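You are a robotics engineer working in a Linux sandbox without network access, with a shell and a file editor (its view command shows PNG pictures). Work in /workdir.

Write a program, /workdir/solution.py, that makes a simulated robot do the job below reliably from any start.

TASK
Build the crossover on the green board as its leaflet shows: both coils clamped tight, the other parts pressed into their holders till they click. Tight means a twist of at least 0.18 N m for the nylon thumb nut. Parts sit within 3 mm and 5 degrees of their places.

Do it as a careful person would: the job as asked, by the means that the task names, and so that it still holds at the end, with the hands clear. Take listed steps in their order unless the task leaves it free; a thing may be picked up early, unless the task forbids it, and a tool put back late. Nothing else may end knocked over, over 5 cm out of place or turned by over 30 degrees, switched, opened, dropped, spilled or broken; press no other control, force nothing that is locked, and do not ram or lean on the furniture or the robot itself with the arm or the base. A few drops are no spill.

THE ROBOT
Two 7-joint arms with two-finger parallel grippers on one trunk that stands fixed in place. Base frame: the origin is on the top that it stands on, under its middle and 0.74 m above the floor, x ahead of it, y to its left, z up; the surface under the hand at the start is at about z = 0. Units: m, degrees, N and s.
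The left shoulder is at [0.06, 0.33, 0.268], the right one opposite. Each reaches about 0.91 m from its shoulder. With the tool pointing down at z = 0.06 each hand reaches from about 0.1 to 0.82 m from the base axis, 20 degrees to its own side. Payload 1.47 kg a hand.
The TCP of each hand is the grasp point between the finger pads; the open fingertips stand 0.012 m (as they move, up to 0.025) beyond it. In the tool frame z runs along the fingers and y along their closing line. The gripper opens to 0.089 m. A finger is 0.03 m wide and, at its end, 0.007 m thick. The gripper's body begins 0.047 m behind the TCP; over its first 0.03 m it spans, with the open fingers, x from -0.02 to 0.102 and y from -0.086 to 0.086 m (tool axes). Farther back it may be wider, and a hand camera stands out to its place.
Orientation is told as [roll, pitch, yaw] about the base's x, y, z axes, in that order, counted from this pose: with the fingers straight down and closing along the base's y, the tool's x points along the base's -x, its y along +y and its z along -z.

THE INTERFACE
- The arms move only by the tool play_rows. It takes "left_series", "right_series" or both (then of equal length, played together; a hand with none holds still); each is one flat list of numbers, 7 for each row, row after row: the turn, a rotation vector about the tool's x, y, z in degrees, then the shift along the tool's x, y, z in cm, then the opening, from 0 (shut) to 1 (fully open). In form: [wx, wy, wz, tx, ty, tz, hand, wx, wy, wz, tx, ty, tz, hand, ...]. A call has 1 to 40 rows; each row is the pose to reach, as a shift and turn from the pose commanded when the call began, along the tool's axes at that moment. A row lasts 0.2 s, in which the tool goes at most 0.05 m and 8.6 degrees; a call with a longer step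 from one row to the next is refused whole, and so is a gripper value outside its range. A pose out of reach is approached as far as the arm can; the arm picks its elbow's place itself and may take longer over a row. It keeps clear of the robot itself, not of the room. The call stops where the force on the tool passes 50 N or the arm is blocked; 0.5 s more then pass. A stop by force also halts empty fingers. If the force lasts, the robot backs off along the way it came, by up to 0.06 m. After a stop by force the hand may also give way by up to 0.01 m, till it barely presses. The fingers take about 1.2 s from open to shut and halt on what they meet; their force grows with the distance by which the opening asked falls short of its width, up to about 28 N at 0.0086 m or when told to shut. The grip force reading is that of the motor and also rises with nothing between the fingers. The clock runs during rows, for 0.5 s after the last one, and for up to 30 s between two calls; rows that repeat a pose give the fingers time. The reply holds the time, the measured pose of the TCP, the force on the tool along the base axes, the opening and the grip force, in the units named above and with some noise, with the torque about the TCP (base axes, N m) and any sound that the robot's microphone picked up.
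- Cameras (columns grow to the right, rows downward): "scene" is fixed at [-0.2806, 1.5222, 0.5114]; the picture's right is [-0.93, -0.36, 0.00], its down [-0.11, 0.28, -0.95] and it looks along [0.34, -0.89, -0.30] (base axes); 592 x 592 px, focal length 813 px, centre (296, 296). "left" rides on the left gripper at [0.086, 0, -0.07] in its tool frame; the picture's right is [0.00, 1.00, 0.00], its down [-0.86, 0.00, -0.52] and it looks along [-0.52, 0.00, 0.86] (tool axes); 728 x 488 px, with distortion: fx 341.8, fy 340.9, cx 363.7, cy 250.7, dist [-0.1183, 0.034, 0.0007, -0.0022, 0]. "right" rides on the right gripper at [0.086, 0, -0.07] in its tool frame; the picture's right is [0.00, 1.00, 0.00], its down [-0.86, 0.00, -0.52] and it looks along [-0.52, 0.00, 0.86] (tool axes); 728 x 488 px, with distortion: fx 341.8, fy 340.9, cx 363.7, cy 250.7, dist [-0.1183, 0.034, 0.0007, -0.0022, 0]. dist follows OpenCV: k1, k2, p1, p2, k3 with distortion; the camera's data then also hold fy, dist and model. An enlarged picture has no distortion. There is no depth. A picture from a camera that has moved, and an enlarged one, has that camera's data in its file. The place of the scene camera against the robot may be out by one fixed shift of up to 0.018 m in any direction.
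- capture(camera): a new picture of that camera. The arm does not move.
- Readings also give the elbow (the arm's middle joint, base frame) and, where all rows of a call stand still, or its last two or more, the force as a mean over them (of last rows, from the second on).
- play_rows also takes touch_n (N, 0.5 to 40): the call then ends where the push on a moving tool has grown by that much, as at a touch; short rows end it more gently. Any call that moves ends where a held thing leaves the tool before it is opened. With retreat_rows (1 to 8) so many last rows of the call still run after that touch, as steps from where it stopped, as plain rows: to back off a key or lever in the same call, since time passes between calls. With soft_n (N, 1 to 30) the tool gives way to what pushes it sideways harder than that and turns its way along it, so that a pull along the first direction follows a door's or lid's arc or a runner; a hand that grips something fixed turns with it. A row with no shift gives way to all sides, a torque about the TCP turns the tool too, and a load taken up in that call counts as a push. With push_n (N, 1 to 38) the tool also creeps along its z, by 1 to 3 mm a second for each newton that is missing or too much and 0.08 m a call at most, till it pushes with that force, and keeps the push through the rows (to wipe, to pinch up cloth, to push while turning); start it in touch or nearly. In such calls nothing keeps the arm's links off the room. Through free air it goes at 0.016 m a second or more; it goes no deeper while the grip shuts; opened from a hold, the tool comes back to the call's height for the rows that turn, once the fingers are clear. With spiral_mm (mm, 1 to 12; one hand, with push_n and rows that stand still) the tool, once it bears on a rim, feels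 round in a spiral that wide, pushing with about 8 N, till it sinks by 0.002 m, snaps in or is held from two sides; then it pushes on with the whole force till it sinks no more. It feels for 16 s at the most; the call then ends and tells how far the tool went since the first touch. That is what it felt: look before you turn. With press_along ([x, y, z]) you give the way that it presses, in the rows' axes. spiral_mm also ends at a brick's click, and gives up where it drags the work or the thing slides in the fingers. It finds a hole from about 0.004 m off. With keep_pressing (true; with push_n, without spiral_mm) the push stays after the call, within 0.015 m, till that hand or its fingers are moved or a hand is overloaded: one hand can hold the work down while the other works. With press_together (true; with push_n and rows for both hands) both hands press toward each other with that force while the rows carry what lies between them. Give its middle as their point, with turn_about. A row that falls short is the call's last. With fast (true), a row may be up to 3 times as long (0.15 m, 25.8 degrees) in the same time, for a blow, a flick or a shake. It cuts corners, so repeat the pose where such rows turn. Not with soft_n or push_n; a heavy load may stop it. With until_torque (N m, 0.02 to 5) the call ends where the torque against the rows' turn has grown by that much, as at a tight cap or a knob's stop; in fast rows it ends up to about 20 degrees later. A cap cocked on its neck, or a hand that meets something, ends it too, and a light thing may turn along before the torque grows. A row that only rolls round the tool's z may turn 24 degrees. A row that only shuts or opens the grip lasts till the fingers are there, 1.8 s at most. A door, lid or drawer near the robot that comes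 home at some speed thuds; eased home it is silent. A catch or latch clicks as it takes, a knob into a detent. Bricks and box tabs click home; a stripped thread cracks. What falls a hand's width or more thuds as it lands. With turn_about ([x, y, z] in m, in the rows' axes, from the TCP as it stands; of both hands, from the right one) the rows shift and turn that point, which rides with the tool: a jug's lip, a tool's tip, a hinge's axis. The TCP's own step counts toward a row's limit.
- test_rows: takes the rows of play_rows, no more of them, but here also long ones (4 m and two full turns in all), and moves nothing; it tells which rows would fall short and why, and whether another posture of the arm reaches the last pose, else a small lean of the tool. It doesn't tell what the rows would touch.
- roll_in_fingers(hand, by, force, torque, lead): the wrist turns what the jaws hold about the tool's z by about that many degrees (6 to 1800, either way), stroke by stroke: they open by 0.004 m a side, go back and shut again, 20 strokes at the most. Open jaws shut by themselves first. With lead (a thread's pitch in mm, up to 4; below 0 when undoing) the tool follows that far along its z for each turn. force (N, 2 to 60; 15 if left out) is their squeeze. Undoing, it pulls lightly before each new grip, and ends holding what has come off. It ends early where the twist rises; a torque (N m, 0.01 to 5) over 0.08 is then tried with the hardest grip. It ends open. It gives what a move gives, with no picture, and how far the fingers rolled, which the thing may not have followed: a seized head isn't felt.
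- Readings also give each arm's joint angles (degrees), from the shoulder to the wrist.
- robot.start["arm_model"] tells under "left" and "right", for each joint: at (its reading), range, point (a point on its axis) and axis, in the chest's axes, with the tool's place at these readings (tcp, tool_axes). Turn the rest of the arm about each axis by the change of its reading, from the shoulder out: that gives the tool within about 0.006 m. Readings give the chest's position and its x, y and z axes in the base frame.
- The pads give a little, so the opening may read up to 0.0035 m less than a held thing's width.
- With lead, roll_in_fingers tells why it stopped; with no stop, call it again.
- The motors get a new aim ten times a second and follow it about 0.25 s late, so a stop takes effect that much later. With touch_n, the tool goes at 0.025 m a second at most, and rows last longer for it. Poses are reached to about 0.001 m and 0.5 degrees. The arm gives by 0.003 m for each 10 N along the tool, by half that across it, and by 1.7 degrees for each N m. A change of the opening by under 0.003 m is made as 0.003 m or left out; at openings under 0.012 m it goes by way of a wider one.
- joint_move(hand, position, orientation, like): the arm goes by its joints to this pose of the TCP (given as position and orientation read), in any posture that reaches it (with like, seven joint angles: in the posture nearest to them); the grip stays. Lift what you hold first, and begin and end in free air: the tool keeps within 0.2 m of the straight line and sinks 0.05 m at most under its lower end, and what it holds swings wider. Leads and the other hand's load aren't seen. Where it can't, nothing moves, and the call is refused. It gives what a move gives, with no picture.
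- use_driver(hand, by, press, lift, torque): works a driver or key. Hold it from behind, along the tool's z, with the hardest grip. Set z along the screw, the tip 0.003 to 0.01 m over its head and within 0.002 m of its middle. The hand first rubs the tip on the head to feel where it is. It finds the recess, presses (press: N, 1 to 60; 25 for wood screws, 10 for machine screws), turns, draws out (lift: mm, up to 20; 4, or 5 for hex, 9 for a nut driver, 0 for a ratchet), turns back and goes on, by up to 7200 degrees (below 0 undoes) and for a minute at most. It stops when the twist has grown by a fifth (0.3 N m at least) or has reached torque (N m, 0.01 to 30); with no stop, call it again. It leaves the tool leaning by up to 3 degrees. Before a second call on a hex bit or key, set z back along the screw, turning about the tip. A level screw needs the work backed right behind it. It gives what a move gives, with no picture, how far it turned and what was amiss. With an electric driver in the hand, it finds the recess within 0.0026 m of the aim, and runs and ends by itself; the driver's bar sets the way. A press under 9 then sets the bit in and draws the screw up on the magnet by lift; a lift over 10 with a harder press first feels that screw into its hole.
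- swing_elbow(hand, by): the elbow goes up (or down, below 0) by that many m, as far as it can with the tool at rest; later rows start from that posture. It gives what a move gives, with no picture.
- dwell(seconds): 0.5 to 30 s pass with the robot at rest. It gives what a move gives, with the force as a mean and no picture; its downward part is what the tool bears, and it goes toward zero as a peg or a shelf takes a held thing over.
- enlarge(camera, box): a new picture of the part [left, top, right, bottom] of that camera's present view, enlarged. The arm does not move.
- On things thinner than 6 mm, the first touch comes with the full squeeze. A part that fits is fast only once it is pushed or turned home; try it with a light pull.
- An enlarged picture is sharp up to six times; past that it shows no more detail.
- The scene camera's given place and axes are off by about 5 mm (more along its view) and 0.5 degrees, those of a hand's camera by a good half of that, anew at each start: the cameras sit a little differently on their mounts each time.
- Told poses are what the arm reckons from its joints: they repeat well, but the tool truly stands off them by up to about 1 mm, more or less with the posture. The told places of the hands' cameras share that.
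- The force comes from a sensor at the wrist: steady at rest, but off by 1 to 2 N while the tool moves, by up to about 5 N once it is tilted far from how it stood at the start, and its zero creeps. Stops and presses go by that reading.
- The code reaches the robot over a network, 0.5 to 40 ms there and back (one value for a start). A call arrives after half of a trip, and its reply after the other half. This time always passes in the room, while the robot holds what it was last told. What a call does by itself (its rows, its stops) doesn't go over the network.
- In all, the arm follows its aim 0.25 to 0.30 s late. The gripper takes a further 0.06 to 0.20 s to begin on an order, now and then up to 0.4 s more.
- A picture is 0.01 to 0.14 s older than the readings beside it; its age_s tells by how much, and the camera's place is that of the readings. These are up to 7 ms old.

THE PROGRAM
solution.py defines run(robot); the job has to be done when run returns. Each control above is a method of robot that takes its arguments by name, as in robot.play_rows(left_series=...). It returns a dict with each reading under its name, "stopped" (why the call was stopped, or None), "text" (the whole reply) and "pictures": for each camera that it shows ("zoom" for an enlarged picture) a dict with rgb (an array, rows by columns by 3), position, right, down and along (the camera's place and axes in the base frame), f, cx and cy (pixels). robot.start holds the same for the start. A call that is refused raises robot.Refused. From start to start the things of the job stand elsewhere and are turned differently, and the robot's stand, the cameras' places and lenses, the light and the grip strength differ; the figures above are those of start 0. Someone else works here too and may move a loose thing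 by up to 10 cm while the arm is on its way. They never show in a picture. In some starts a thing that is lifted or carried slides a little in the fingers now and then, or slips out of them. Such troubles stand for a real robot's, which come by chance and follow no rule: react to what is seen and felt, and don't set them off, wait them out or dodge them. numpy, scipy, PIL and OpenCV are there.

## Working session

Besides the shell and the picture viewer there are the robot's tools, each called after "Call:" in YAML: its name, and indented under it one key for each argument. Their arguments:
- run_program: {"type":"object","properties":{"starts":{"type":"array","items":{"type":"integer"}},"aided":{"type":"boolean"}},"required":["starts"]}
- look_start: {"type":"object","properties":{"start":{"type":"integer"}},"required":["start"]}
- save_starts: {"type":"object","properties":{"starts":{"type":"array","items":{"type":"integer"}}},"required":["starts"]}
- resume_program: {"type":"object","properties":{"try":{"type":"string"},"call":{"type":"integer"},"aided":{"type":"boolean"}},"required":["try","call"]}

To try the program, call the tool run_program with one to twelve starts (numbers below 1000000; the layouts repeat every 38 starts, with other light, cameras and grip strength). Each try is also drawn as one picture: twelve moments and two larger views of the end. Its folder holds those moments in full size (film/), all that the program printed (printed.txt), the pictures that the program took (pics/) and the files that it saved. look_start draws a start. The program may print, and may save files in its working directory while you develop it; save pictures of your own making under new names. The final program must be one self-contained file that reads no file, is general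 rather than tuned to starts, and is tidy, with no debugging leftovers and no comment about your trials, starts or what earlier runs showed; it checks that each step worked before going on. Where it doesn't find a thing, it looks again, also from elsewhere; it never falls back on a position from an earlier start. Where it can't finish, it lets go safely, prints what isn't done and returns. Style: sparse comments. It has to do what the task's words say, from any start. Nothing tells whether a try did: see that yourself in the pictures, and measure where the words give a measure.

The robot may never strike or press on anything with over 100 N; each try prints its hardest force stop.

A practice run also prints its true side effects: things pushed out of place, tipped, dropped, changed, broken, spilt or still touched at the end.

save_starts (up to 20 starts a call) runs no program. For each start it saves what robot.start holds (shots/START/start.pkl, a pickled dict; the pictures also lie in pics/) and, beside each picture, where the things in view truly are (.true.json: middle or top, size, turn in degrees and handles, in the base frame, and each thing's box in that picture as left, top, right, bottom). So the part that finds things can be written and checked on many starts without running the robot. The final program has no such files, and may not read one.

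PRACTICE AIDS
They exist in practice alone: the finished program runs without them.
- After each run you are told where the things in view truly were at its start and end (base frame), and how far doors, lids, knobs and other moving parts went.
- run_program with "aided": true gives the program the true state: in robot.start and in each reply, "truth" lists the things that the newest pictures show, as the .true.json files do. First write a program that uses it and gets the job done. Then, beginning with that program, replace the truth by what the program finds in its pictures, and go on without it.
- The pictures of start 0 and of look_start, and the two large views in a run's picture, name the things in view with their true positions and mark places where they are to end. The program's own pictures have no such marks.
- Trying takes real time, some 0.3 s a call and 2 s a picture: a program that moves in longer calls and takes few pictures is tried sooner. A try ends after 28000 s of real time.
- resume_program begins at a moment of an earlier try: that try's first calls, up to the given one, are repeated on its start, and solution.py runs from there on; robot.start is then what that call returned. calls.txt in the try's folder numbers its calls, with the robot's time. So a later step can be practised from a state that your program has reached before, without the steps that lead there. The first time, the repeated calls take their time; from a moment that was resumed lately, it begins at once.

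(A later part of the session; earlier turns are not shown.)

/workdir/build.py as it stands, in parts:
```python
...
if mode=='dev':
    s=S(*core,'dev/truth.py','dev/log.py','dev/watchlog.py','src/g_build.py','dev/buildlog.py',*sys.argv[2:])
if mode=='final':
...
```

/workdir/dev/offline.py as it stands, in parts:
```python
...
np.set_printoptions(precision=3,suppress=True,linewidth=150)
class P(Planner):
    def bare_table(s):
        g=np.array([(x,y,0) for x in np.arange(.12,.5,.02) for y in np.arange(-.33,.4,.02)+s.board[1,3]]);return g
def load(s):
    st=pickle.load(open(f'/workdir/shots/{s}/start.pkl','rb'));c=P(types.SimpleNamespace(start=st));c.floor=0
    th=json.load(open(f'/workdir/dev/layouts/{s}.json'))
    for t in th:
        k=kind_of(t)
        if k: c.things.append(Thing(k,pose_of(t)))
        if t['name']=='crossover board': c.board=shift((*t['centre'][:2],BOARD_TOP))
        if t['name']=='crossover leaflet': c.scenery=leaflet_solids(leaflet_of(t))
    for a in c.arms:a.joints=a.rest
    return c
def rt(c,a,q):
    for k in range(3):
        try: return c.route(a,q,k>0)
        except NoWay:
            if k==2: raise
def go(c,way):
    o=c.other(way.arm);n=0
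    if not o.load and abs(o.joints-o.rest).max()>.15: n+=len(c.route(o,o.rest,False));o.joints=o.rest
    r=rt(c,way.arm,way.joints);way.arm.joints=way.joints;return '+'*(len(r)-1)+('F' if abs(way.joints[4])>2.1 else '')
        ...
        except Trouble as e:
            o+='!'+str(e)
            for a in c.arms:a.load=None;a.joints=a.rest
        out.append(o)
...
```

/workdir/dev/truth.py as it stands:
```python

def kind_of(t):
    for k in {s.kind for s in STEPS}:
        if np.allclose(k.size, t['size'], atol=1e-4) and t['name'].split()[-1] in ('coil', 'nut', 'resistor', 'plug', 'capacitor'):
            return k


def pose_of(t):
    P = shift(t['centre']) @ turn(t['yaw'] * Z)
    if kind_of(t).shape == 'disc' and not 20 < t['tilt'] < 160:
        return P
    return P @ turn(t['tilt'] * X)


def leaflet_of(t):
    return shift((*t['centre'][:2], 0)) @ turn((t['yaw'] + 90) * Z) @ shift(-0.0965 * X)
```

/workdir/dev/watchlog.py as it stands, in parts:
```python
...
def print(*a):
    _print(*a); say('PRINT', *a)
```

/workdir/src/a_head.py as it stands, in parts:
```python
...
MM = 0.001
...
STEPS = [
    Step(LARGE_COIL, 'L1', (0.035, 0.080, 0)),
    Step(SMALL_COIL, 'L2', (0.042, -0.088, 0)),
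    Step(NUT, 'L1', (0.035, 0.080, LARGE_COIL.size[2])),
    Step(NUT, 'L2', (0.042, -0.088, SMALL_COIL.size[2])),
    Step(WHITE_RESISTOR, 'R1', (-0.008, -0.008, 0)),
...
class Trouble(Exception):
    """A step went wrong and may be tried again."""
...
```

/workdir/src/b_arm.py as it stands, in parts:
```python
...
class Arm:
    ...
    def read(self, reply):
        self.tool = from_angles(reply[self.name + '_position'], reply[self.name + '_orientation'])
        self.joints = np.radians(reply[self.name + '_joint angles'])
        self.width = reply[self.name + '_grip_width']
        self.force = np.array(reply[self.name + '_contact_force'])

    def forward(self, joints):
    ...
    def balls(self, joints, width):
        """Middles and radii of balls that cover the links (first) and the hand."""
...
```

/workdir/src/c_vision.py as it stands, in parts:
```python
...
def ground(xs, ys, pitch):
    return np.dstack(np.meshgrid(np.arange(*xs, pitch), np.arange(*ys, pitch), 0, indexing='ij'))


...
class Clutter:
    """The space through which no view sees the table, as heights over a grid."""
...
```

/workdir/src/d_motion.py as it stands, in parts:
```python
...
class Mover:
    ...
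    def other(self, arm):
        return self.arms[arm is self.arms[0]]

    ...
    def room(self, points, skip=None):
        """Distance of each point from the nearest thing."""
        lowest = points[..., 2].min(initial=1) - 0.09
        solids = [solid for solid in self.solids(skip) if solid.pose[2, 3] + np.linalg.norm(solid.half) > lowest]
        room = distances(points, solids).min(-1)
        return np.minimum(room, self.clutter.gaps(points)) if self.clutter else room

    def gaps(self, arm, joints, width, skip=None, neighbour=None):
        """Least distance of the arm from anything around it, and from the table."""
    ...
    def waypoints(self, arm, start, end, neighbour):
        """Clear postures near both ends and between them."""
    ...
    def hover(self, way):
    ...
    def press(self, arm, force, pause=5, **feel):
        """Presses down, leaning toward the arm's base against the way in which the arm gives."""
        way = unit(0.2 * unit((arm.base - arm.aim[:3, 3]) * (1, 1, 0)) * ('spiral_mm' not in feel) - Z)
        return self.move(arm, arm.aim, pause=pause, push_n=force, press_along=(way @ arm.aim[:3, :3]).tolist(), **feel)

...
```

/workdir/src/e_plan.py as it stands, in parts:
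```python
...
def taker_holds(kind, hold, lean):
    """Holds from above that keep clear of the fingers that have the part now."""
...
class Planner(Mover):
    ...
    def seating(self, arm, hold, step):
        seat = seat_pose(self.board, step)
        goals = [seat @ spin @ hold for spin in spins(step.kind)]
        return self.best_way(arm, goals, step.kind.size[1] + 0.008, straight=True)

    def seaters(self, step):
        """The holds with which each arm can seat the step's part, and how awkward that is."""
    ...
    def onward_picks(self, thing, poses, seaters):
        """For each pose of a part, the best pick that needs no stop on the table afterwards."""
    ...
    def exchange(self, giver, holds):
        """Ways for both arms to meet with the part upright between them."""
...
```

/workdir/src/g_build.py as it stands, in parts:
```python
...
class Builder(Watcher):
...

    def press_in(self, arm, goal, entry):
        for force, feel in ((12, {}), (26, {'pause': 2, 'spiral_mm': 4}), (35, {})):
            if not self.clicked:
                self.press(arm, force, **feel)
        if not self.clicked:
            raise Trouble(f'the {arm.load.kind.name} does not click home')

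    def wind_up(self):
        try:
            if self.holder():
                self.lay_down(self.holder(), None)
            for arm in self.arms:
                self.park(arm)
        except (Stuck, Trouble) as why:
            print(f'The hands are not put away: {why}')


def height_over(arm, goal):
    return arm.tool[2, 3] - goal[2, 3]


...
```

Call:
run_program:
  starts: [13,14]
  aided: true

```text
start 13: the program crashed; ended at 1 s after 1 calls; force stops 0; side effects: none; picture: runs/024_start13/film.png
truly, at the start (base frame, m): large coil middle [0.344, 0.245, 0.014], turned -82.0 degrees; small coil middle [0.299, -0.365, 0.01], turned 93.0 degrees; nylon thumb nut middle [0.343, -0.462, 0.008], turned -101.0 degrees; nylon thumb nut middle [0.354, 0.109, 0.008], turned -24.0 degrees; ceramic resistor middle [0.512, 0.123, 0.007], turned 36.0 degrees; ceramic resistor middle [0.222, -0.401, 0.006], turned 37.0 degrees; terminal plug middle [0.426, -0.117, 0.007], turned -22.0 degrees; terminal plug middle [0.256, 0.161, 0.007], turned -86.0 degrees; film capacitor middle [0.198, -0.321, 0.011], turned 87.0 degrees; film capacitor middle [0.042, 0.116, 0.008], turned -109.0 degrees; round capacitor middle [0.172, -0.035, 0.015], turned -104.0 degrees; round capacitor middle [0.179, -0.121, 0.011], turned -57.0 degrees; crossover board middle [0.3, -0.13, 0.035], turned -90.0 degrees; crossover leaflet middle [0.597, -0.175, 0.133], turned -97.0 degrees
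truly, at the end (base frame, m): large coil middle [0.344, 0.245, 0.014], turned -82.0 degrees; small coil middle [0.299, -0.365, 0.01], turned 93.0 degrees; nylon thumb nut middle [0.343, -0.462, 0.008], turned -101.0 degrees; nylon thumb nut middle [0.354, 0.109, 0.008], turned -24.0 degrees; ceramic resistor middle [0.512, 0.123, 0.007], turned 36.0 degrees; ceramic resistor middle [0.222, -0.401, 0.006], turned 37.0 degrees; terminal plug middle [0.426, -0.117, 0.007], turned -22.0 degrees; terminal plug middle [0.256, 0.161, 0.007], turned -86.0 degrees; film capacitor middle [0.198, -0.321, 0.011], turned 87.0 degrees; film capacitor middle [0.042, 0.116, 0.008], turned -109.0 degrees; round capacitor middle [0.172, -0.035, 0.015], turned -104.0 degrees; round capacitor middle [0.179, -0.121, 0.011], turned -57.0 degrees; crossover board middle [0.3, -0.13, 0.035], turned -90.0 degrees; crossover leaflet middle [0.597, -0.175, 0.133], turned -97.0 degrees
Traceback (most recent call last):
  File "solution.py", line 1818, in run
    builder.survey()
    ~~~~~~~~~~~~~~^^
  File "solution.py", line 1555, in <lambda>
    setattr(cls, name, lambda self, *a, **k: f(old, self, *a, **k))
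                                             ~^^^^^^^^^^^^^^^^^^^^
  File "solution.py", line 1579, in _
    old(self); json.dump(SEEN, open('seen.json', 'w')); TRUTH[0] = SEEN
    ~~~^^^^^^
  File "solution.py", line 1380, in survey
    self.move(arm, shift((SURVEY_HEIGHT - arm.tool[2, 3]) * Z) @ arm.aim)
    ~~~~~~~~~^^^^^^^^^^^^^^^^^^^^^^^^^^^^^^^^^^^^^^^^^^^^^^^^^^^^^^^^^^^^
  File "solution.py", line 1058, in move
    reply = self.call('play_rows', **self.rows(arm, goal, step, pause), **feel)
  File "solution.py", line 1539, in logged_call
    say('%6.1f' % r['t'], control[:5], h[0], {x: v for x, v in k.items() if x in ('touch_n', 'push_n', 'spiral_mm', 'by', 'soft_n')} or '', a.tool[:3, 3] * 1000, 'F', a.force, 'w%.1f' % (a.width * 1000), 'g%.0f' % r[h + '_grip_force'], np.degrees(a.joints).round().astype(int).tolist() if control[0] == 'j' else '', ' | '.join(ex)[:260])
    ~~~^^^^^^^^^^^^^^^^^^^^^^^^^^^^^^^^^^^^^^^^^^^^^^^^^^^^^^^^^^^^^^^^^^^^^^^^^^^^^^^^^^^^^^^^^^^^^^^^^^^^^^^^^^^^^^^^^^^^^^^^^^^^^^^^^^^^^^^^^^^^^^^^^^^^^^^^^^^^^^^^^^^^^^^^^^^^^^^^^^^^^^^^^^^^^^^^^^^^^^^^^^^^^^^^^^^^^^^^^^^^^^^^^^^^^^^^^^^^^^^^^^^^^^^^^^^^^^^^^^^^^^^^^^^^^^^^^^^^^^^^^^^^^^^^^^^^^^^^^^^^^^^^^^^^^^^^^^^^^^^^^^^^^^^^^^
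  File "solution.py", line 1531, in say
    def say(*a): print(*a, file=LOG)
                 ~~~~~^^^^^^^^^^^^^^
TypeError: print() got an unexpected keyword argument 'file'

start 14: the program crashed; ended at 1 s after 1 calls; force stops 0; side effects: none; picture: runs/024_start14/film.png
truly, at the start (base frame, m): large coil middle [0.324, 0.288, 0.014], turned -36.0 degrees; small coil middle [0.433, -0.233, 0.01], turned 104.0 degrees; nylon thumb nut middle [0.322, -0.29, 0.008], turned 11.0 degrees; nylon thumb nut middle [0.117, -0.131, 0.008], turned 167.0 degrees; ceramic resistor middle [0.29, 0.064, 0.007], turned -112.0 degrees; ceramic resistor middle [0.398, -0.385, 0.006], turned 31.0 degrees; terminal plug middle [0.212, -0.423, 0.007], turned -64.0 degrees; terminal plug middle [0.344, 0.177, 0.007], turned 171.0 degrees; film capacitor middle [0.145, -0.251, 0.011], turned 152.0 degrees; film capacitor middle [0.189, 0.211, 0.008], turned -63.0 degrees; round capacitor middle [0.179, -0.082, 0.015], turned 166.0 degrees; round capacitor middle [0.357, 0.086, 0.011], turned -86.0 degrees; crossover leaflet middle [0.594, -0.074, 0.133], turned -84.0 degrees; crossover board middle [0.3, -0.13, 0.035], turned -90.0 degrees; felt pad middle [0.385, -0.54, 0.01], turned 90.0 degrees; felt pad middle [0.465, -0.595, 0.01], turned 90.0 degrees
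truly, at the end (base frame, m): large coil middle [0.324, 0.288, 0.014], turned -36.0 degrees; small coil middle [0.433, -0.233, 0.01], turned 104.0 degrees; nylon thumb nut middle [0.322, -0.29, 0.008], turned 11.0 degrees; nylon thumb nut middle [0.117, -0.131, 0.008], turned 167.0 degrees; ceramic resistor middle [0.29, 0.064, 0.007], turned -112.0 degrees; ceramic resistor middle [0.398, -0.385, 0.006], turned 31.0 degrees; terminal plug middle [0.212, -0.423, 0.007], turned -64.0 degrees; terminal plug middle [0.344, 0.177, 0.007], turned 171.0 degrees; film capacitor middle [0.145, -0.251, 0.011], turned 152.0 degrees; film capacitor middle [0.189, 0.211, 0.008], turned -63.0 degrees; round capacitor middle [0.179, -0.082, 0.015], turned 166.0 degrees; round capacitor middle [0.357, 0.086, 0.011], turned -86.0 degrees; crossover leaflet middle [0.594, -0.074, 0.133], turned -84.0 degrees; crossover board middle [0.3, -0.13, 0.035], turned -90.0 degrees; felt pad middle [0.385, -0.54, 0.01], turned 90.0 degrees; felt pad middle [0.465, -0.595, 0.01], turned 90.0 degrees
Traceback (most recent call last):
  File "solution.py", line 1818, in run
    builder.survey()
    ~~~~~~~~~~~~~~^^
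  File "solution.py", line 1555, in <lambda>
    setattr(cls, name, lambda self, *a, **k: f(old, self, *a, **k))
                                             ~^^^^^^^^^^^^^^^^^^^^
  File "solution.py", line 1579, in _
    old(self); json.dump(SEEN, open('seen.json', 'w')); TRUTH[0] = SEEN
    ~~~^^^^^^
  File "solution.py", line 1380, in survey
    self.move(arm, shift((SURVEY_HEIGHT - arm.tool[2, 3]) * Z) @ arm.aim)
    ~~~~~~~~~^^^^^^^^^^^^^^^^^^^^^^^^^^^^^^^^^^^^^^^^^^^^^^^^^^^^^^^^^^^^
  File "solution.py", line 1058, in move
    reply = self.call('play_rows', **self.rows(arm, goal, step, pause), **feel)
  File "solution.py", line 1539, in logged_call
    say('%6.1f' % r['t'], control[:5], h[0], {x: v for x, v in k.items() if x in ('touch_n', 'push_n', 'spiral_mm', 'by', 'soft_n')} or '', a.tool[:3, 3] * 1000, 'F', a.force, 'w%.1f' % (a.width * 1000), 'g%.0f' % r[h + '_grip_force'], np.degrees(a.joints).round().astype(int).tolist() if control[0] == 'j' else '', ' | '.join(ex)[:260])
    ~~~^^^^^^^^^^^^^^^^^^^^^^^^^^^^^^^^^^^^^^^^^^^^^^^^^^^^^^^^^^^^^^^^^^^^^^^^^^^^^^^^^^^^^^^^^^^^^^^^^^^^^^^^^^^^^^^^^^^^^^^^^^^^^^^^^^^^^^^^^^^^^^^^^^^^^^^^^^^^^^^^^^^^^^^^^^^^^^^^^^^^^^^^^^^^^^^^^^^^^^^^^^^^^^^^^^^^^^^^^^^^^^^^^^^^^^^^^^^^^^^^^^^^^^^^^^^^^^^^^^^^^^^^^^^^^^^^^^^^^^^^^^^^^^^^^^^^^^^^^^^^^^^^^^^^^^^^^^^^^^^^^^^^^^^^^^
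  File "solution.py", line 1531, in say
    def say(*a): print(*a, file=LOG)
                 ~~~~~^^^^^^^^^^^^^^
TypeError: print() got an unexpected keyword argument 'file'
```

Call:
run_program:
  starts: [13,14]
  aided: true

```text
start 13: the program ran to its end; ended at 997 s after 403 calls; force stops 0; side effects: none; picture: runs/025_start13/film.png
truly, at the start (base frame, m): large coil middle [0.344, 0.245, 0.014], turned -82.0 degrees; small coil middle [0.299, -0.365, 0.01], turned 93.0 degrees; nylon thumb nut middle [0.343, -0.462, 0.008], turned -101.0 degrees; nylon thumb nut middle [0.354, 0.109, 0.008], turned -24.0 degrees; ceramic resistor middle [0.512, 0.123, 0.007], turned 36.0 degrees; ceramic resistor middle [0.222, -0.401, 0.006], turned 37.0 degrees; terminal plug middle [0.426, -0.117, 0.007], turned -22.0 degrees; terminal plug middle [0.256, 0.161, 0.007], turned -86.0 degrees; film capacitor middle [0.198, -0.321, 0.011], turned 87.0 degrees; film capacitor middle [0.042, 0.116, 0.008], turned -109.0 degrees; round capacitor middle [0.172, -0.035, 0.015], turned -104.0 degrees; round capacitor middle [0.179, -0.121, 0.011], turned -57.0 degrees; crossover board middle [0.3, -0.13, 0.035], turned -90.0 degrees; crossover leaflet middle [0.597, -0.175, 0.133], turned -97.0 degrees
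truly, at the end (base frame, m): large coil middle [0.334, -0.05, 0.035], turned -158.0 degrees; small coil middle [0.341, -0.218, 0.031], turned 100.0 degrees; nylon thumb nut middle [0.342, -0.217, 0.049], turned -50.0 degrees; nylon thumb nut middle [0.335, -0.049, 0.057], turned -33.0 degrees; ceramic resistor middle [0.292, -0.137, 0.031], turned 90.0 degrees; ceramic resistor middle [0.248, -0.137, 0.03], turned 90.0 degrees; terminal plug middle [0.244, -0.217, 0.032], turned 90.0 degrees; terminal plug middle [0.236, -0.041, 0.032], turned 90.0 degrees; film capacitor middle [0.274, -0.051, 0.037], turned 91.0 degrees; film capacitor middle [0.288, -0.215, 0.034], turned 90.0 degrees; round capacitor middle [0.346, -0.118, 0.045], turned -34.0 degrees; round capacitor middle [0.346, -0.165, 0.039], turned 4.0 degrees; window brace middle [0.239, -0.585, 0.047], turned -90.0 degrees; window brace middle [0.291, -0.585, 0.047], turned -90.0 degrees; brace rack middle [0.265, -0.585, 0.014], turned -90.0 degrees; felt pad middle [0.385, -0.54, 0.01], turned 90.0 degrees
R1: the fingers did not close on the white resistor

start 14: the program ran to its end; ended at 1033 s after 422 calls; force stops 0; side effects: none; picture: runs/025_start14/film.png
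truly, at the start (base frame, m): large coil middle [0.324, 0.288, 0.014], turned -36.0 degrees; small coil middle [0.433, -0.233, 0.01], turned 104.0 degrees; nylon thumb nut middle [0.322, -0.29, 0.008], turned 11.0 degrees; nylon thumb nut middle [0.117, -0.131, 0.008], turned 167.0 degrees; ceramic resistor middle [0.29, 0.064, 0.007], turned -112.0 degrees; ceramic resistor middle [0.398, -0.385, 0.006], turned 31.0 degrees; terminal plug middle [0.212, -0.423, 0.007], turned -64.0 degrees; terminal plug middle [0.344, 0.177, 0.007], turned 171.0 degrees; film capacitor middle [0.145, -0.251, 0.011], turned 152.0 degrees; film capacitor middle [0.189, 0.211, 0.008], turned -63.0 degrees; round capacitor middle [0.179, -0.082, 0.015], turned 166.0 degrees; round capacitor middle [0.357, 0.086, 0.011], turned -86.0 degrees; crossover leaflet middle [0.594, -0.074, 0.133], turned -84.0 degrees; crossover board middle [0.3, -0.13, 0.035], turned -90.0 degrees; felt pad middle [0.385, -0.54, 0.01], turned 90.0 degrees; felt pad middle [0.465, -0.595, 0.01], turned 90.0 degrees
truly, at the end (base frame, m): large coil middle [0.335, -0.049, 0.035], turned 6.0 degrees; small coil middle [0.343, -0.217, 0.031], turned 92.0 degrees; nylon thumb nut middle [0.342, -0.218, 0.049], turned 12.0 degrees; nylon thumb nut middle [0.335, -0.05, 0.057], turned 129.0 degrees; ceramic resistor middle [0.292, -0.138, 0.031], turned 90.0 degrees; ceramic resistor middle [0.248, -0.138, 0.03], turned 89.0 degrees; terminal plug middle [0.244, -0.218, 0.032], turned 90.0 degrees; terminal plug middle [0.236, -0.042, 0.032], turned 90.0 degrees; film capacitor middle [0.274, -0.052, 0.037], turned 90.0 degrees; film capacitor middle [0.288, -0.216, 0.034], turned 91.0 degrees; round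 capacitor middle [0.346, -0.118, 0.044], turned -29.0 degrees; round capacitor middle [0.346, -0.166, 0.039], turned -21.0 degrees; window brace middle [0.239, -0.585, 0.047], turned -90.0 degrees; window brace middle [0.291, -0.585, 0.047], turned -90.0 degrees; brace rack middle [0.265, -0.585, 0.014], turned -90.0 degrees; driver cover middle [0.29, 0.625, 0.022], turned -90.0 degrees
```

View /workdir/runs/025_start13/film.png

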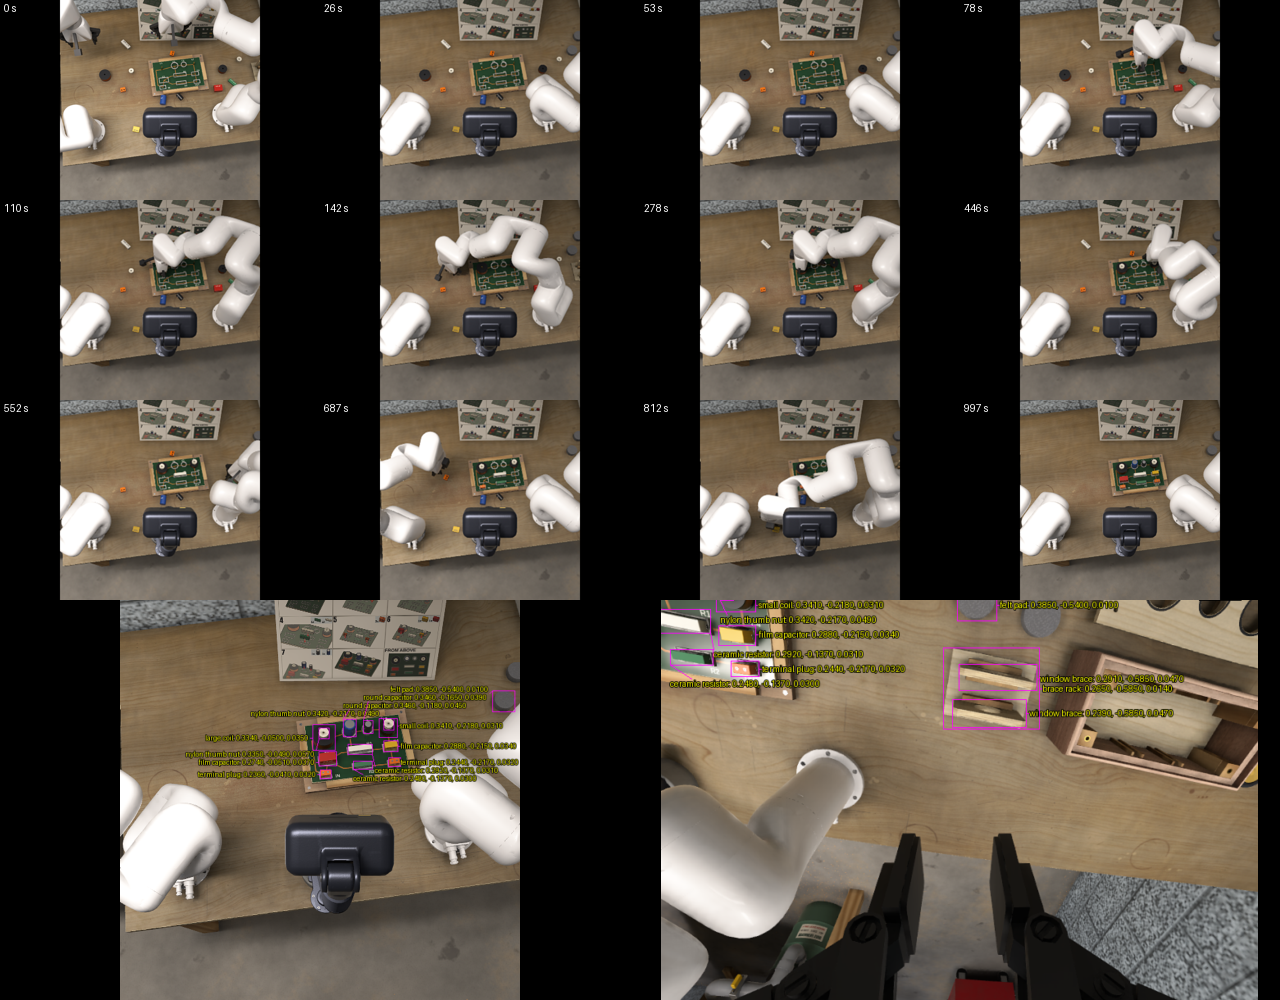

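```bash
cd /workdir && grep -h "BOARD\|THING\|STEP\|accept\|inhand\|offer \|held q\|PRINT\|SEARCH\|FOUND\|END\|push_n" runs/025_start13/log.txt | sed 's/  */ /g' | cut -c1-150
```

```text
BOARD [ 300.1 -130.8 21. ] [ 0. 0. -0.] leaflet True cpu 18
 THING large coil [344.6 245.1 14. ] err [0.6 0.1 0. ] dz0 dy0 tilt 0/0 sure inf
 THING small coil [ 299.1 -364.2 10. ] err [0.1 0.8 0. ] dz0 dy0 tilt 0/0 sure inf
 THING thumb nut [ 343. -460.9 8. ] err [-0. 1.1 -0. ] dz0 dy0 tilt 0/0 sure inf
 THING thumb nut [353.8 108.3 8. ] err [-0.2 -0.7 0. ] dz0 dy0 tilt 0/0 sure inf
 THING white resistor [513. 122.3 7. ] err [ 1. -0.7 0. ] dz0 dy0 tilt 90/90 sure 25
 THING green resistor [ 220.8 -400.2 6. ] err [-1.2 0.8 0. ] dz0 dy0 tilt 90/90 sure 16
 THING plug [256. 161.1 7. ] err [0. 0.1 0. ] dz0 dy0 tilt 90/90 sure 7
 THING plug [ 425. -116.7 7. ] err [-1. 0.3 0. ] dz0 dy0 tilt 90/90 sure 4
 THING red capacitor [ 197.8 -320. 11. ] err [-0.2 1. 0. ] dz0 dy0 tilt 90/90 sure 8
 THING yellow capacitor [ 42.3 115.9 8. ] err [ 0.3 -0.1 0. ] dz0 dy0 tilt 90/90 sure 9
 THING blue capacitor [171.6 -34.4 15. ] err [-0.4 0.6 0. ] dz1 dy0 tilt 90/90 sure 8
 THING black capacitor [ 178.8 -120.5 11. ] err [-0.2 0.5 0. ] dz0 dy0 tilt 90/90 sure 3
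STEP L1 large coil cpu 18
 accept large coil merit 0.75 sure inf err [-1.1 1.1 0. ] dz0 dy0 tilt 0/0 
 held q0.51 slid [-0.2 0.2 -0.3] rot [0. 0. 0.] 
 inhand large coil err [ 1.2 0.5 -0.2] dz0 dy0 tilt 0/1 board [-0.4 1.3]
STEP L2 small coil cpu 20
 accept small coil merit 0.69 sure inf err [0.6 0.4 0. ] dz0 dy0 tilt 0/0 
 held q0.60 slid [-0. 0.2 -0.4] rot [0. 0. 0.] 
 inhand small coil err [ 0.7 0.5 -0.2] dz0 dy0 tilt 0/0 board [ 0.4 -0.3]
STEP L1 thumb nut cpu 21
 accept thumb nut merit 0.77 sure inf err [-1.1 0.5 0. ] dz0 dy0 tilt 0/0 
 held q0.35 slid [-0.2 0.2 -0.1] rot [0. 0. 0.] 
 inhand thumb nut err [ 0.4 0.5 -0.2] dz0 dy0 tilt 0/1 board [-0.6 0.2]
STEP L2 thumb nut cpu 22
 accept thumb nut merit 0.70 sure inf err [0.8 0.3 0. ] dz0 dy0 tilt 0/0 
 held q0.38 slid [-0.1 0.3 -0.2] rot [0. 0. 0.] 
 inhand thumb nut err [ 0.4 0.4 -0.5] dz0 dy0 tilt 0/1 board [ 0.6 -0.4]
STEP R1 white resistor cpu 24
 accept white resistor merit 1.00 sure 53 err [ 1. -0.8 0. ] dz0 dy0 tilt 90/90 
PRINT R1: the fingers did not close on the white resistor
 accept white resistor merit 0.99 sure 52 err [-0. -1. 0.] dz0 dy0 tilt 90/90 MOVED 66
 accept white resistor merit 1.04 sure 53 err [ 0.4 -1. 0. ] dz0 dy0 tilt 90/90 
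 held q0.55 slid [-0.2 -0.1 0.1] rot [0. 0. 0.] 
 held q0.60 slid [-0.8 0.4 -0.8] rot [0. 0. 0.] 
 offer white resistor err [-0.4 -0.8 -0.2] dz0 dy0 tilt 0/0 sure 53
 held q0.53 slid [0.1 0.2 0.3] rot [0. 0. 0.] 
 inhand white resistor err [ 0.1 0.5 -0.3] dz0 dy0 tilt 0/0 board [-0. 0.3]
 531.7 play_ r {'push_n': 12} [ 292.6 -137.1 57.1] F [-1.3 -1.6 10.2] w14.0 g28 
 537.9 play_ r {'push_n': 26, 'spiral_mm': 4} [ 292.2 -138.2 55.9] F [-1.4 -1. 1.3] w14.0 g29 the right tool went since the first touch: [-0.0001, -0.
STEP R2 green resistor cpu 26
 accept green resistor merit 1.03 sure 44 err [-0.3 0.5 0. ] dz0 dy0 tilt 90/90 
 held q0.74 slid [-0.5 0.2 0.1] rot [0. 0. 0.] 
 held q0.62 slid [ 0.7 0.2 -0.7] rot [0. 0. 0.] 
 offer green resistor err [-0.1 -0.4 -0.4] dz0 dy0 tilt 0/0 sure 56
 held q0.56 slid [0.1 0.1 1.4] rot [0. 0. 0.] 
 inhand green resistor err [-1.3 -0.1 0.2] dz0 dy0 tilt 0/0 board [-0.2 -1.7]
 584.5 play_ l {'push_n': 12} [ 248. -140.3 58.4] F [-0.7 2.1 11.9] w12.0 g28 
 592.5 play_ l {'push_n': 26, 'spiral_mm': 4} [ 246.8 -139. 57.3] F [0.4 1.5 0.7] w12.0 g28 the left tool went since the first touch: [-0.0011, 0.0014
STEP IN plug cpu 28
 accept plug merit 1.04 sure 20 err [-0.2 0.5 0. ] dz0 dy0 tilt 90/90 
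 held q0.74 slid [-1.2 0.1 0.5] rot [-0.2 -3.5 -0.2] 
 held q0.65 slid [ 0.7 0.4 -0.2] rot [0. 0. 0.] 
 offer plug err [-0.2 -0.1 -0.2] dz4 dy4 tilt 4/0 sure 30
 held q0.63 slid [-0. -0.6 -0.1] rot [3.4 2. 0.4] 
 inhand plug err [-0.6 0. 0. ] dz2 dy0 tilt 4/4 board [-0.3 0.8]
 642.4 play_ l {'push_n': 12} [234.8 -41.9 60.8] F [-1.7 2.3 13.2] w14.3 g28 
 649.7 play_ l {'push_n': 26, 'spiral_mm': 4} [234.1 -40.3 59.6] F [ 0.1 -1.4 -0.3] w14.3 g28 the left tool went since the first touch: [-0.0007, 0.00
STEP OUT plug cpu 30
 accept plug merit 1.05 sure 22 err [-1.1 1.1 0. ] dz0 dy0 tilt 90/90 
 held q0.71 slid [-0.6 0.2 1.5] rot [0. 0. 0.] 
 inhand plug err [0.5 0.7 0.5] dz0 dy0 tilt 90/90 board [0. 0.]
 accept plug merit 1.05 sure 23 err [ 0.5 -0.2 0. ] dz1 dy0 tilt 90/90 
 held q0.67 slid [ 1.6 -0.2 -0.5] rot [0. 0. 0.] 
 held q0.61 slid [-0.9 0.3 -0.3] rot [0. 0. 0.] 
 offer plug err [-0.5 -0.3 0.4] dz1 dy1 tilt 0/1 sure 27
 held q0.59 slid [-0.1 0.2 0.3] rot [0. 0. 0.] 
 inhand plug err [ 0.5 0.5 -0.8] dz1 dy1 tilt 0/1 board [0.9 0.7]
 722.1 play_ r {'push_n': 12} [ 244.3 -217.1 62.6] F [-3.7 -0.8 14.4] w14.0 g28 
 728.7 play_ r {'push_n': 26, 'spiral_mm': 4} [ 245.4 -218.6 61.5] F [-1.1 1.8 1.8] w14.0 g28 the right tool went since the first touch: [0.0009, -0.0
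STEP C3 red capacitor cpu 32
 accept red capacitor merit 1.05 sure 41 err [0.1 0.4 0. ] dz0 dy0 tilt 90/90 
 held q0.56 slid [0.9 0.2 0.8] rot [0. 0. 0.] 
 inhand red capacitor err [-0.3 -0. -0.4] dz2 dy2 tilt 90/92 board [0. 0.]
 accept red capacitor merit 1.05 sure 44 err [ 0.7 -0.8 0. ] dz1 dy0 tilt 90/90 
 held q0.68 slid [-0.5 -0. 0.4] rot [0. 0. 0.] 
 held q0.56 slid [ 0.6 -0.7 -0.8] rot [0. 0. 0.] 
 offer red capacitor err [-1. -0.6 0.1] dz1 dy1 tilt 0/1 sure 41
 held q0.60 slid [0.3 0.4 2.1] rot [0. 0. 0.] 
 inhand red capacitor err [ 0.4 0.6 -0.2] dz0 dy0 tilt 0/0 board [-0.9 -0.2]
 798.5 play_ r {'push_n': 12} [273.7 -51.8 59.3] F [-1. -1.3 13.5] w22.1 g28 
 806.2 play_ r {'push_n': 26, 'spiral_mm': 4} [272.8 -50.9 58.3] F [ 1.8 -0.1 0.7] w22.1 g28 the right tool went since the first touch: [-0.0009, 0.00
STEP C4 yellow capacitor cpu 36
 accept yellow capacitor merit 0.98 sure 30 err [-0.8 -0.1 0. ] dz0 dy0 tilt 90/90 
 held q0.67 slid [-0.2 -0. 1. ] rot [0. 0. 0.] 
 held q0.65 slid [-0.2 1.6 -1.5] rot [0. 0. 0.] 
 offer yellow capacitor err [ 1.7 0.3 -0.8] dz0 dy0 tilt 0/0 sure 33
 held q0.69 slid [ 0.3 -0.1 -1.4] rot [0. 0. 0.] 
 inhand yellow capacitor err [-0.7 -0.4 -0.2] dz1 dy1 tilt 0/1 board [-0.2 -0.2]
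 850.2 play_ l {'push_n': 12} [ 288. -217.3 62.2] F [-1.7 3. 12.9] w16.0 g28 
 858.3 play_ l {'push_n': 26, 'spiral_mm': 4} [ 286.9 -216.5 61. ] F [ 0.6 -0.2 0.3] w16.0 g28 the left tool went since the first touch: [-0.0012, 0.0
STEP C1 blue capacitor cpu 38
 accept blue capacitor merit 0.81 sure 1 err [-0.8 -0.5 0. ] dz180 dy0 tilt 90/90 
 accept blue capacitor merit 0.81 sure 6 err [-0.7 -0.3 0. ] dz180 dy0 tilt 90/90 
 held q0.51 slid [-0. -0.1 0.2] rot [0. 0. 0.] 
 inhand blue capacitor err [-0.4 0.9 0.3] dz180 dy0 tilt 90/90 board [0. 0.]
 accept blue capacitor merit 0.96 sure 15 err [-1.5 0.3 0. ] dz180 dy0 tilt 90/90 
 held q0.60 slid [0. 0.2 0.1] rot [0. 0. 0.] 
 held q0.51 slid [ 0.5 -0.5 -0. ] rot [0. 0. 0.] 
 offer blue capacitor err [-0.1 -0.3 -0.6] dz0 dy0 tilt 0/0 sure 54
 held q0.58 slid [-0.2 -0.1 0.1] rot [0. 0. 0.] 
 inhand blue capacitor err [ 0.1 -1.1 -0.5] dz0 dy0 tilt 0/0 board [ 0.1 -0.1]
 928.3 play_ l {'push_n': 12} [ 345.4 -117.9 79.1] F [-0.5 2.3 11.8] w29.7 g28 
 938.2 play_ l {'push_n': 26, 'spiral_mm': 4} [ 346.6 -118.5 75.7] F [-0.2 0.6 0.1] w29.7 g28 the left tool went since the first touch: [0.0013, -0.00
STEP C2 black capacitor cpu 42
 accept black capacitor merit 0.64 sure 15 err [ 0.5 -1.1 0. ] dz180 dy0 tilt 90/90 
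 accept black capacitor merit 0.68 sure 23 err [ 0. -1.1 0. ] dz180 dy0 tilt 90/90 
 held q0.46 slid [-0.5 -0.3 -0.1] rot [0. 0. 0.] 
 held q0.51 slid [ 1. -0.6 -1.2] rot [0. 0. 0.] 
 offer black capacitor err [-0.3 -0.1 -0.4] dz0 dy0 tilt 0/0 sure 62
 held q0.44 slid [-0.1 0.3 0.2] rot [0. 0. 0.] 
 inhand black capacitor err [-1.2 -0.4 0.4] dz0 dy0 tilt 0/0 board [-0.2 1.5]
 981.2 play_ r {'push_n': 12} [ 345.7 -164.7 74. ] F [-1.6 -1.7 12.4] w22.1 g28 
 990.7 play_ r {'push_n': 26, 'spiral_mm': 4} [ 346.1 -163.4 66.1] F [-0.4 0.1 1.8] w22.1 g28 the right tool went since the first touch: [0.0004, 0.00
END cpu 45
```

```bash
cd /workdir
python3 - <<'E'
s=open('src/g_build.py').read()
old=s[s.index("    def press_in("):s.index("    def wind_up")]
new='''    def press_in(self, arm, goal, entry):
        for force in (12, 26, 35):
            if self.clicked:
                break
            if force > 12 and height_over(arm, goal) > entry - 3.5 * MM:
                self.press(arm, force, pause=2, spiral_mm=4)
            else:
                self.press(arm, force)
        if not self.clicked:
            raise Trouble(f'the {arm.load.kind.name} does not click home')

'''
s=s.replace(old,new)
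open('src/g_build.py','w').write(s)
s=open('dev/offline.py').read()
old=s[s.index("class P(Planner)"):s.index("def load")]
s=s.replace(old,'''P=Planner
def fake_clutter(c):
    k=Clutter.__new__(Clutter); k.cells=ground((0,.7),(-.9,.9),.01); r=k.cells-c.board[:3,3]; H=np.zeros(r.shape[:2])
    for x,y,sx,sy,h in ((.085,-.41,.054,.054,.04),(.165,-.465,.054,.054,.04),(.08,-.505,.054,.054,.04),(-.035,-.455,.1,.13,.11),(-.02,-.73,.15,.33,.24),(.15,-.73,.13,.31,.2),(.334,-.73,.2,.42,.28),(0,1.12,2,1,.28)):
        H[(abs(r[...,0]-x)<sx/2)&(abs(r[...,1]-y)<sy/2)]=h
    k.heights,k.bare,k.room=H,H==0,None; return k
''')
s=s.replace("    for a in c.arms:a.joints=a.rest\n    return c","    for a in c.arms:a.joints=a.rest\n    if c.board is not None: c.clutter=fake_clutter(c)\n    return c")
open('dev/offline.py','w').write(s)
E
export OMP_NUM_THREADS=1 OPENBLAS_NUM_THREADS=1; (python3 dev/offline.py $(seq 0 2 37) > /tmp/o0.txt 2>&1 &); timeout 560 python3 dev/offline.py $(seq 1 2 37) > /tmp/o1.txt 2>&1; sleep 15; cat /tmp/o0.txt /tmp/o1.txt | sort -n | grep -v "xxxxxxxx" | awk '{o=$1" "$2; for(i=3;i<=NF;i++) if($i ~ /[!~]|NO|miss|no|clear|route|arm/) o=o" "$i; print o}'
```

```text
0 11s R1:l~0+r+x!no clear route arm R2:rx+!no clear route arm IN:r+x!no clear route arm C3:l+~0+r+x!no clear route arm C4:r+x+!no clear route arm C1:l+~15+lxs C2:l~0+l+xs
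1 10s L2:l~15ls OUT:r~28l+x+s C1:l~15+lx+s
2 8s OUT:r~28+l+xs C4:r+~28rx+s C1:r~15+rx+s
3 10s L2:r~28+rs R2:r+F~0+l+xs OUT:r~0l+xs+F C3:r+~15rxs
4 11s L2:r+~0rs R1:l~15r+x+s R2:r~15rx+s OUT:l~15lx+s C4:l~15+r+x+s C1:l~0r+x+s
5 9s L2:l+~15ls IN:r~0rx+s OUT:l~0lxs C1:r~0rx+s
6 8s OUT:l~15r+x+s C3:l~15+r+x+s C1:r+~0rx+s C2:l+~28r+x+s
7 8s L2:r~15rs C3:l+~0lxs
8 9s L2:l~15ls IN:r~0rx+s OUT:r~0l+xs
9 8s R1:l~0r+xxx+s IN:l+~0+r+xxx+s OUT:r+~15rxxx+s+F C3:l+~0+r+xxx+s C2:l~0r+xxx+s
10 10s L2:r~15rs OUT:r++F~15++lx+s C1:r~15lx+s C2:l~15lx+s
11 20s L1:l~15ls R1:l+~15lxs R2:r+~28++lxs OUT:l~15lxs+F C3:r++~45+++lxs C2:l++~15+lxs
12 6s OUT:r~0l+xs
13 11s R2:r~15+rx+s OUT:r~0l+xs C3:r~28l+xs C1:l~0lxs C2:l+~0lxs
14 10s L2:l+~0+ls R1:l~0lxs OUT:r~15l+xs C3:r~28l+xs C4:l~15lxs C1:l+~0lxs
15 6s C3:l~15lx+s
16 13s L2:l~15+ls R1:l~28lx+s IN:l+~0rx+s OUT:l~0r+x+s C3:r~15rxs C4:r+~15+rxs C2:l~0lx+s
17 12s L1:r~15+ls L2:l+~15+ls R2:r~28rx+s OUT:r~0+rx+s C4:l+~0lxs
18 7s C3:r~28rx+s
19 9s OUT:r+~15rxs C3:r+~15rxs C1:r~0rxs C2:l~15rxs
20 8s R2:r~0l+x+s OUT:r+~28+l+x+s C4:missing
21 9s R2:l+~0lxs C3:missing C4:l~28lxs C1:r~0lxs C2:r~0lxs
22 7s OUT:l~0lxs+F C2:l~15lxs
23 8s L1:l+~15ls L2:missing R2:r~0+rx+s C1:r~0+l+xs
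24 11s L2:l~15ls IN:r~0rxs+F C3:l+~0lx+s+ C4:l~15+lxs C2:l~15+lx+s
25 9s OUT:r~15l+xs C3:r~15rx+s C4:l+~0r+x+s
26 15s L1:l~15ls L2:r~15rs R1:l~0lxs OUT:l~0lxs C3:r~0+l+xs C1:r~15+l+xs
27 13s L2:r~28+rs L2:r~15rs R1:l+~0r+x+s R2:r~0rx+s OUT:r~0+l+xs
28 no
29 11s L2:l~0ls R1:l~28r+x+s R2:r~15rx+s C3:r~0rx+s C4:l~0r+x+s
30 13s L2:missing R1:l+~28lxs R2:r~0+l+xs+F IN:l+~0r+x+s OUT:l+~0lxs+F C3:r+~45+rx++s C2:l~0r+x+s
31 no
32 11s L2:l+~0ls R1:l~15lxs R2:r~15lxs OUT:r+F~0+rx+s C3:r~15rx+s
33 9s L2:r~15l+s C3:r~0rx+s C1:r~15rx+s
34 9s L2:l~15ls OUT:l~0r+x+s C3:missing C4:l~0r+x+s
35 10s R1:l~15+r+xx+!no clear route arm R2:r+~0rxx+s OUT:l+~0+lx+s
36 8s R2:r~0+l+xs IN:r~0rxs OUT:missing C3:missing C1:r~15+rxs
37 no
```

```bash
cd /workdir && cat > /tmp/r1.py <<'E'
import sys; sys.argv=sys.argv[:1]; __name__='x'
exec(open('/workdir/dev/offline.py').read())
c=load(0); step=STEPS[5]; S=c.seaters(step); t=[t for t in c.things if t.kind is step.kind][0]
pick=c.onward_picks(t,[t.pose],S)[0]; a=pick.way.arm; go(c,pick.way); a.load,a.hold=t,pick.hold
b=c.other(a);H=[h for h in taker_holds(t.kind,a.hold,c.lean) if c.seating(b,h,step)]
off,tk=c.exchange(a,H); print(a.name,off.goal[:3,3],off.goal[:3,2],np.degrees(off.joints),np.degrees(a.joints))
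nb=b.balls(b.joints[None],b.width)
print('gap at ends',c.gaps(a,np.array([a.joints,off.joints]),a.width,None,nb))
path=a.joints+np.linspace(0,1,15)[:,None]*(off.joints-a.joints); print(c.gaps(a,path,a.width,None,nb)[0])
m,r=a.balls(off.joints[None],a.width); g=c.room(m)[0]-r; print(g[:13],m[0,:13][g[:13].argmin()], g[13:].min())
print(len(c.waypoints(a,a.joints,off.joints,nb)))
try: print(go(c,off))
except NoWay as e: print(e)
print(np.degrees(tk.way.joints), tk.way.hover[:3,3]); 
a.joints=off.joints; nb=a.balls(a.joints[None],a.width)
print('taker gap at ends',c.gaps(b,np.array([b.joints,tk.way.joints]),b.width,None,nb), b.width)
E
python3 /tmp/r1.py
```

```text
right [ 0.293 -0.013  0.203] [-0.707  0.707  0.   ] [ 16.974  21.286  -0.042 127.323  65.541 104.194  28.293] [ 52.932 -21.694  -0.002 159.725   0.002  41.966 -31.067]
gap at ends (array([0.055, 0.051]), array([0.066, 0.095]))
[0.055 0.045 0.037 0.025 0.016 0.005 0.003 0.007 0.015 0.027 0.04  0.054 0.069 0.066 0.051]
[-0.032 -0.031  0.042  0.107  0.107  0.112  0.101  0.103  0.128  0.134  0.09   0.052  0.051] [ 0.06  -0.33   0.268] 0.058476053022073954
90
+
[ 56.293 -15.528  -0.004 125.339   0.002  70.19  -78.706] [0.28  0.    0.274]
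taker gap at ends (array([0.16 , 0.048]), array([0.388, 0.262])) 0.089
```

```bash
cd /workdir && cat >> /tmp/r1.py <<'E'
path=b.joints+np.linspace(0,1,15)[:,None]*(tk.way.joints-b.joints); print(c.gaps(b,path,b.width,None,nb)[0])
print(len(c.waypoints(b,b.joints,tk.way.joints,nb)))
try: print(go(c,tk.way))
except NoWay as e: print(e)
E
python3 /tmp/r1.py | tail -3; python3 - <<'E'
s=open('/workdir/dev/offline.py').read()
s=s.replace("            o+='!'+str(e)\n","            o+='!'+str(e).replace(' ','_'); pickle.dump(([a.joints for a in c.arms],LAST[0]),open('/tmp/last.pkl','wb'))\n            if os.environ.get('STOP'): raise\n")
s=s.replace("def rt(c,a,q):\n","LAST=[0]\nimport os\ndef rt(c,a,q):\n    LAST[0]=(a.name,q)\n")
open('/workdir/dev/offline.py','w').write(s)
E
cat > /tmp/r2.py <<'E'
import sys,os; os.environ['STOP']='1'
try: exec(open('/workdir/dev/offline.py').read())
except Exception as e:
    print(e,o); name,q=LAST[0]; a=c.arms[name=='right']; b=c.other(a); nb=b.balls(b.joints[None],b.width)
    print(np.degrees([a.joints,q,b.joints]).round(), a.forward(np.array([a.joints,q]))[0][:,:3,3], a.width, a.load)
    path=a.joints+np.linspace(0,1,15)[:,None]*(q-a.joints); print(c.gaps(a,path,a.width,None,nb))
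    for j in (a.joints,q):
        m,r=a.balls(j[None],a.width); g=(c.room(m)[0]-r)[5:]; print(g.argmin()+5,g.min(),m[0,g.argmin()+5],c.clutter.gaps(m)[0,g.argmin()+5])
E
python3 /tmp/r2.py 0
```

```text
[0.16  0.174 0.189 0.199 0.186 0.155 0.137 0.125 0.121 0.122 0.127 0.12  0.079 0.057 0.048]
90

no clear route for the right arm R1:l~0+r+x!no_clear_route_for_the_right_arm
[[ 56. -14.  -0. 131.   0.  64. -79.]
 [ 56. -16.  -0. 125.   0.  70. -79.]
 [ 13.  25.  -3. 121.  61. 110.  28.]] [[0.28  0.    0.235]
 [0.28  0.    0.275]] 0.089 Thing(kind=Kind(name='white resistor', shape='box', size=(0.06, 0.014, 0.019), colour='white'), pose=array([[-0.866, -0.   ,  0.5  ,  0.18 ],
       [ 0.5  , -0.   ,  0.866, -0.01 ],
       [-0.   ,  1.   ,  0.   ,  0.007],
       [ 0.   ,  0.   ,  0.   ,  1.   ]]), seated=False, lost=False, surety=0)
(array([0.041, 0.042, 0.044, 0.046, 0.047, 0.049, 0.051, 0.053, 0.053, 0.054, 0.055, 0.055, 0.056, 0.057, 0.059]), array([0.178, 0.181, 0.183, 0.186, 0.189, 0.192, 0.195, 0.198, 0.201, 0.203, 0.206, 0.209, 0.212, 0.215, 0.218]))
54 0.1709158519619938 [0.28 0.   0.21] 0.2043889048300008
54 0.19479759089348372 [0.28 0.   0.25] 0.22703499153311346
```

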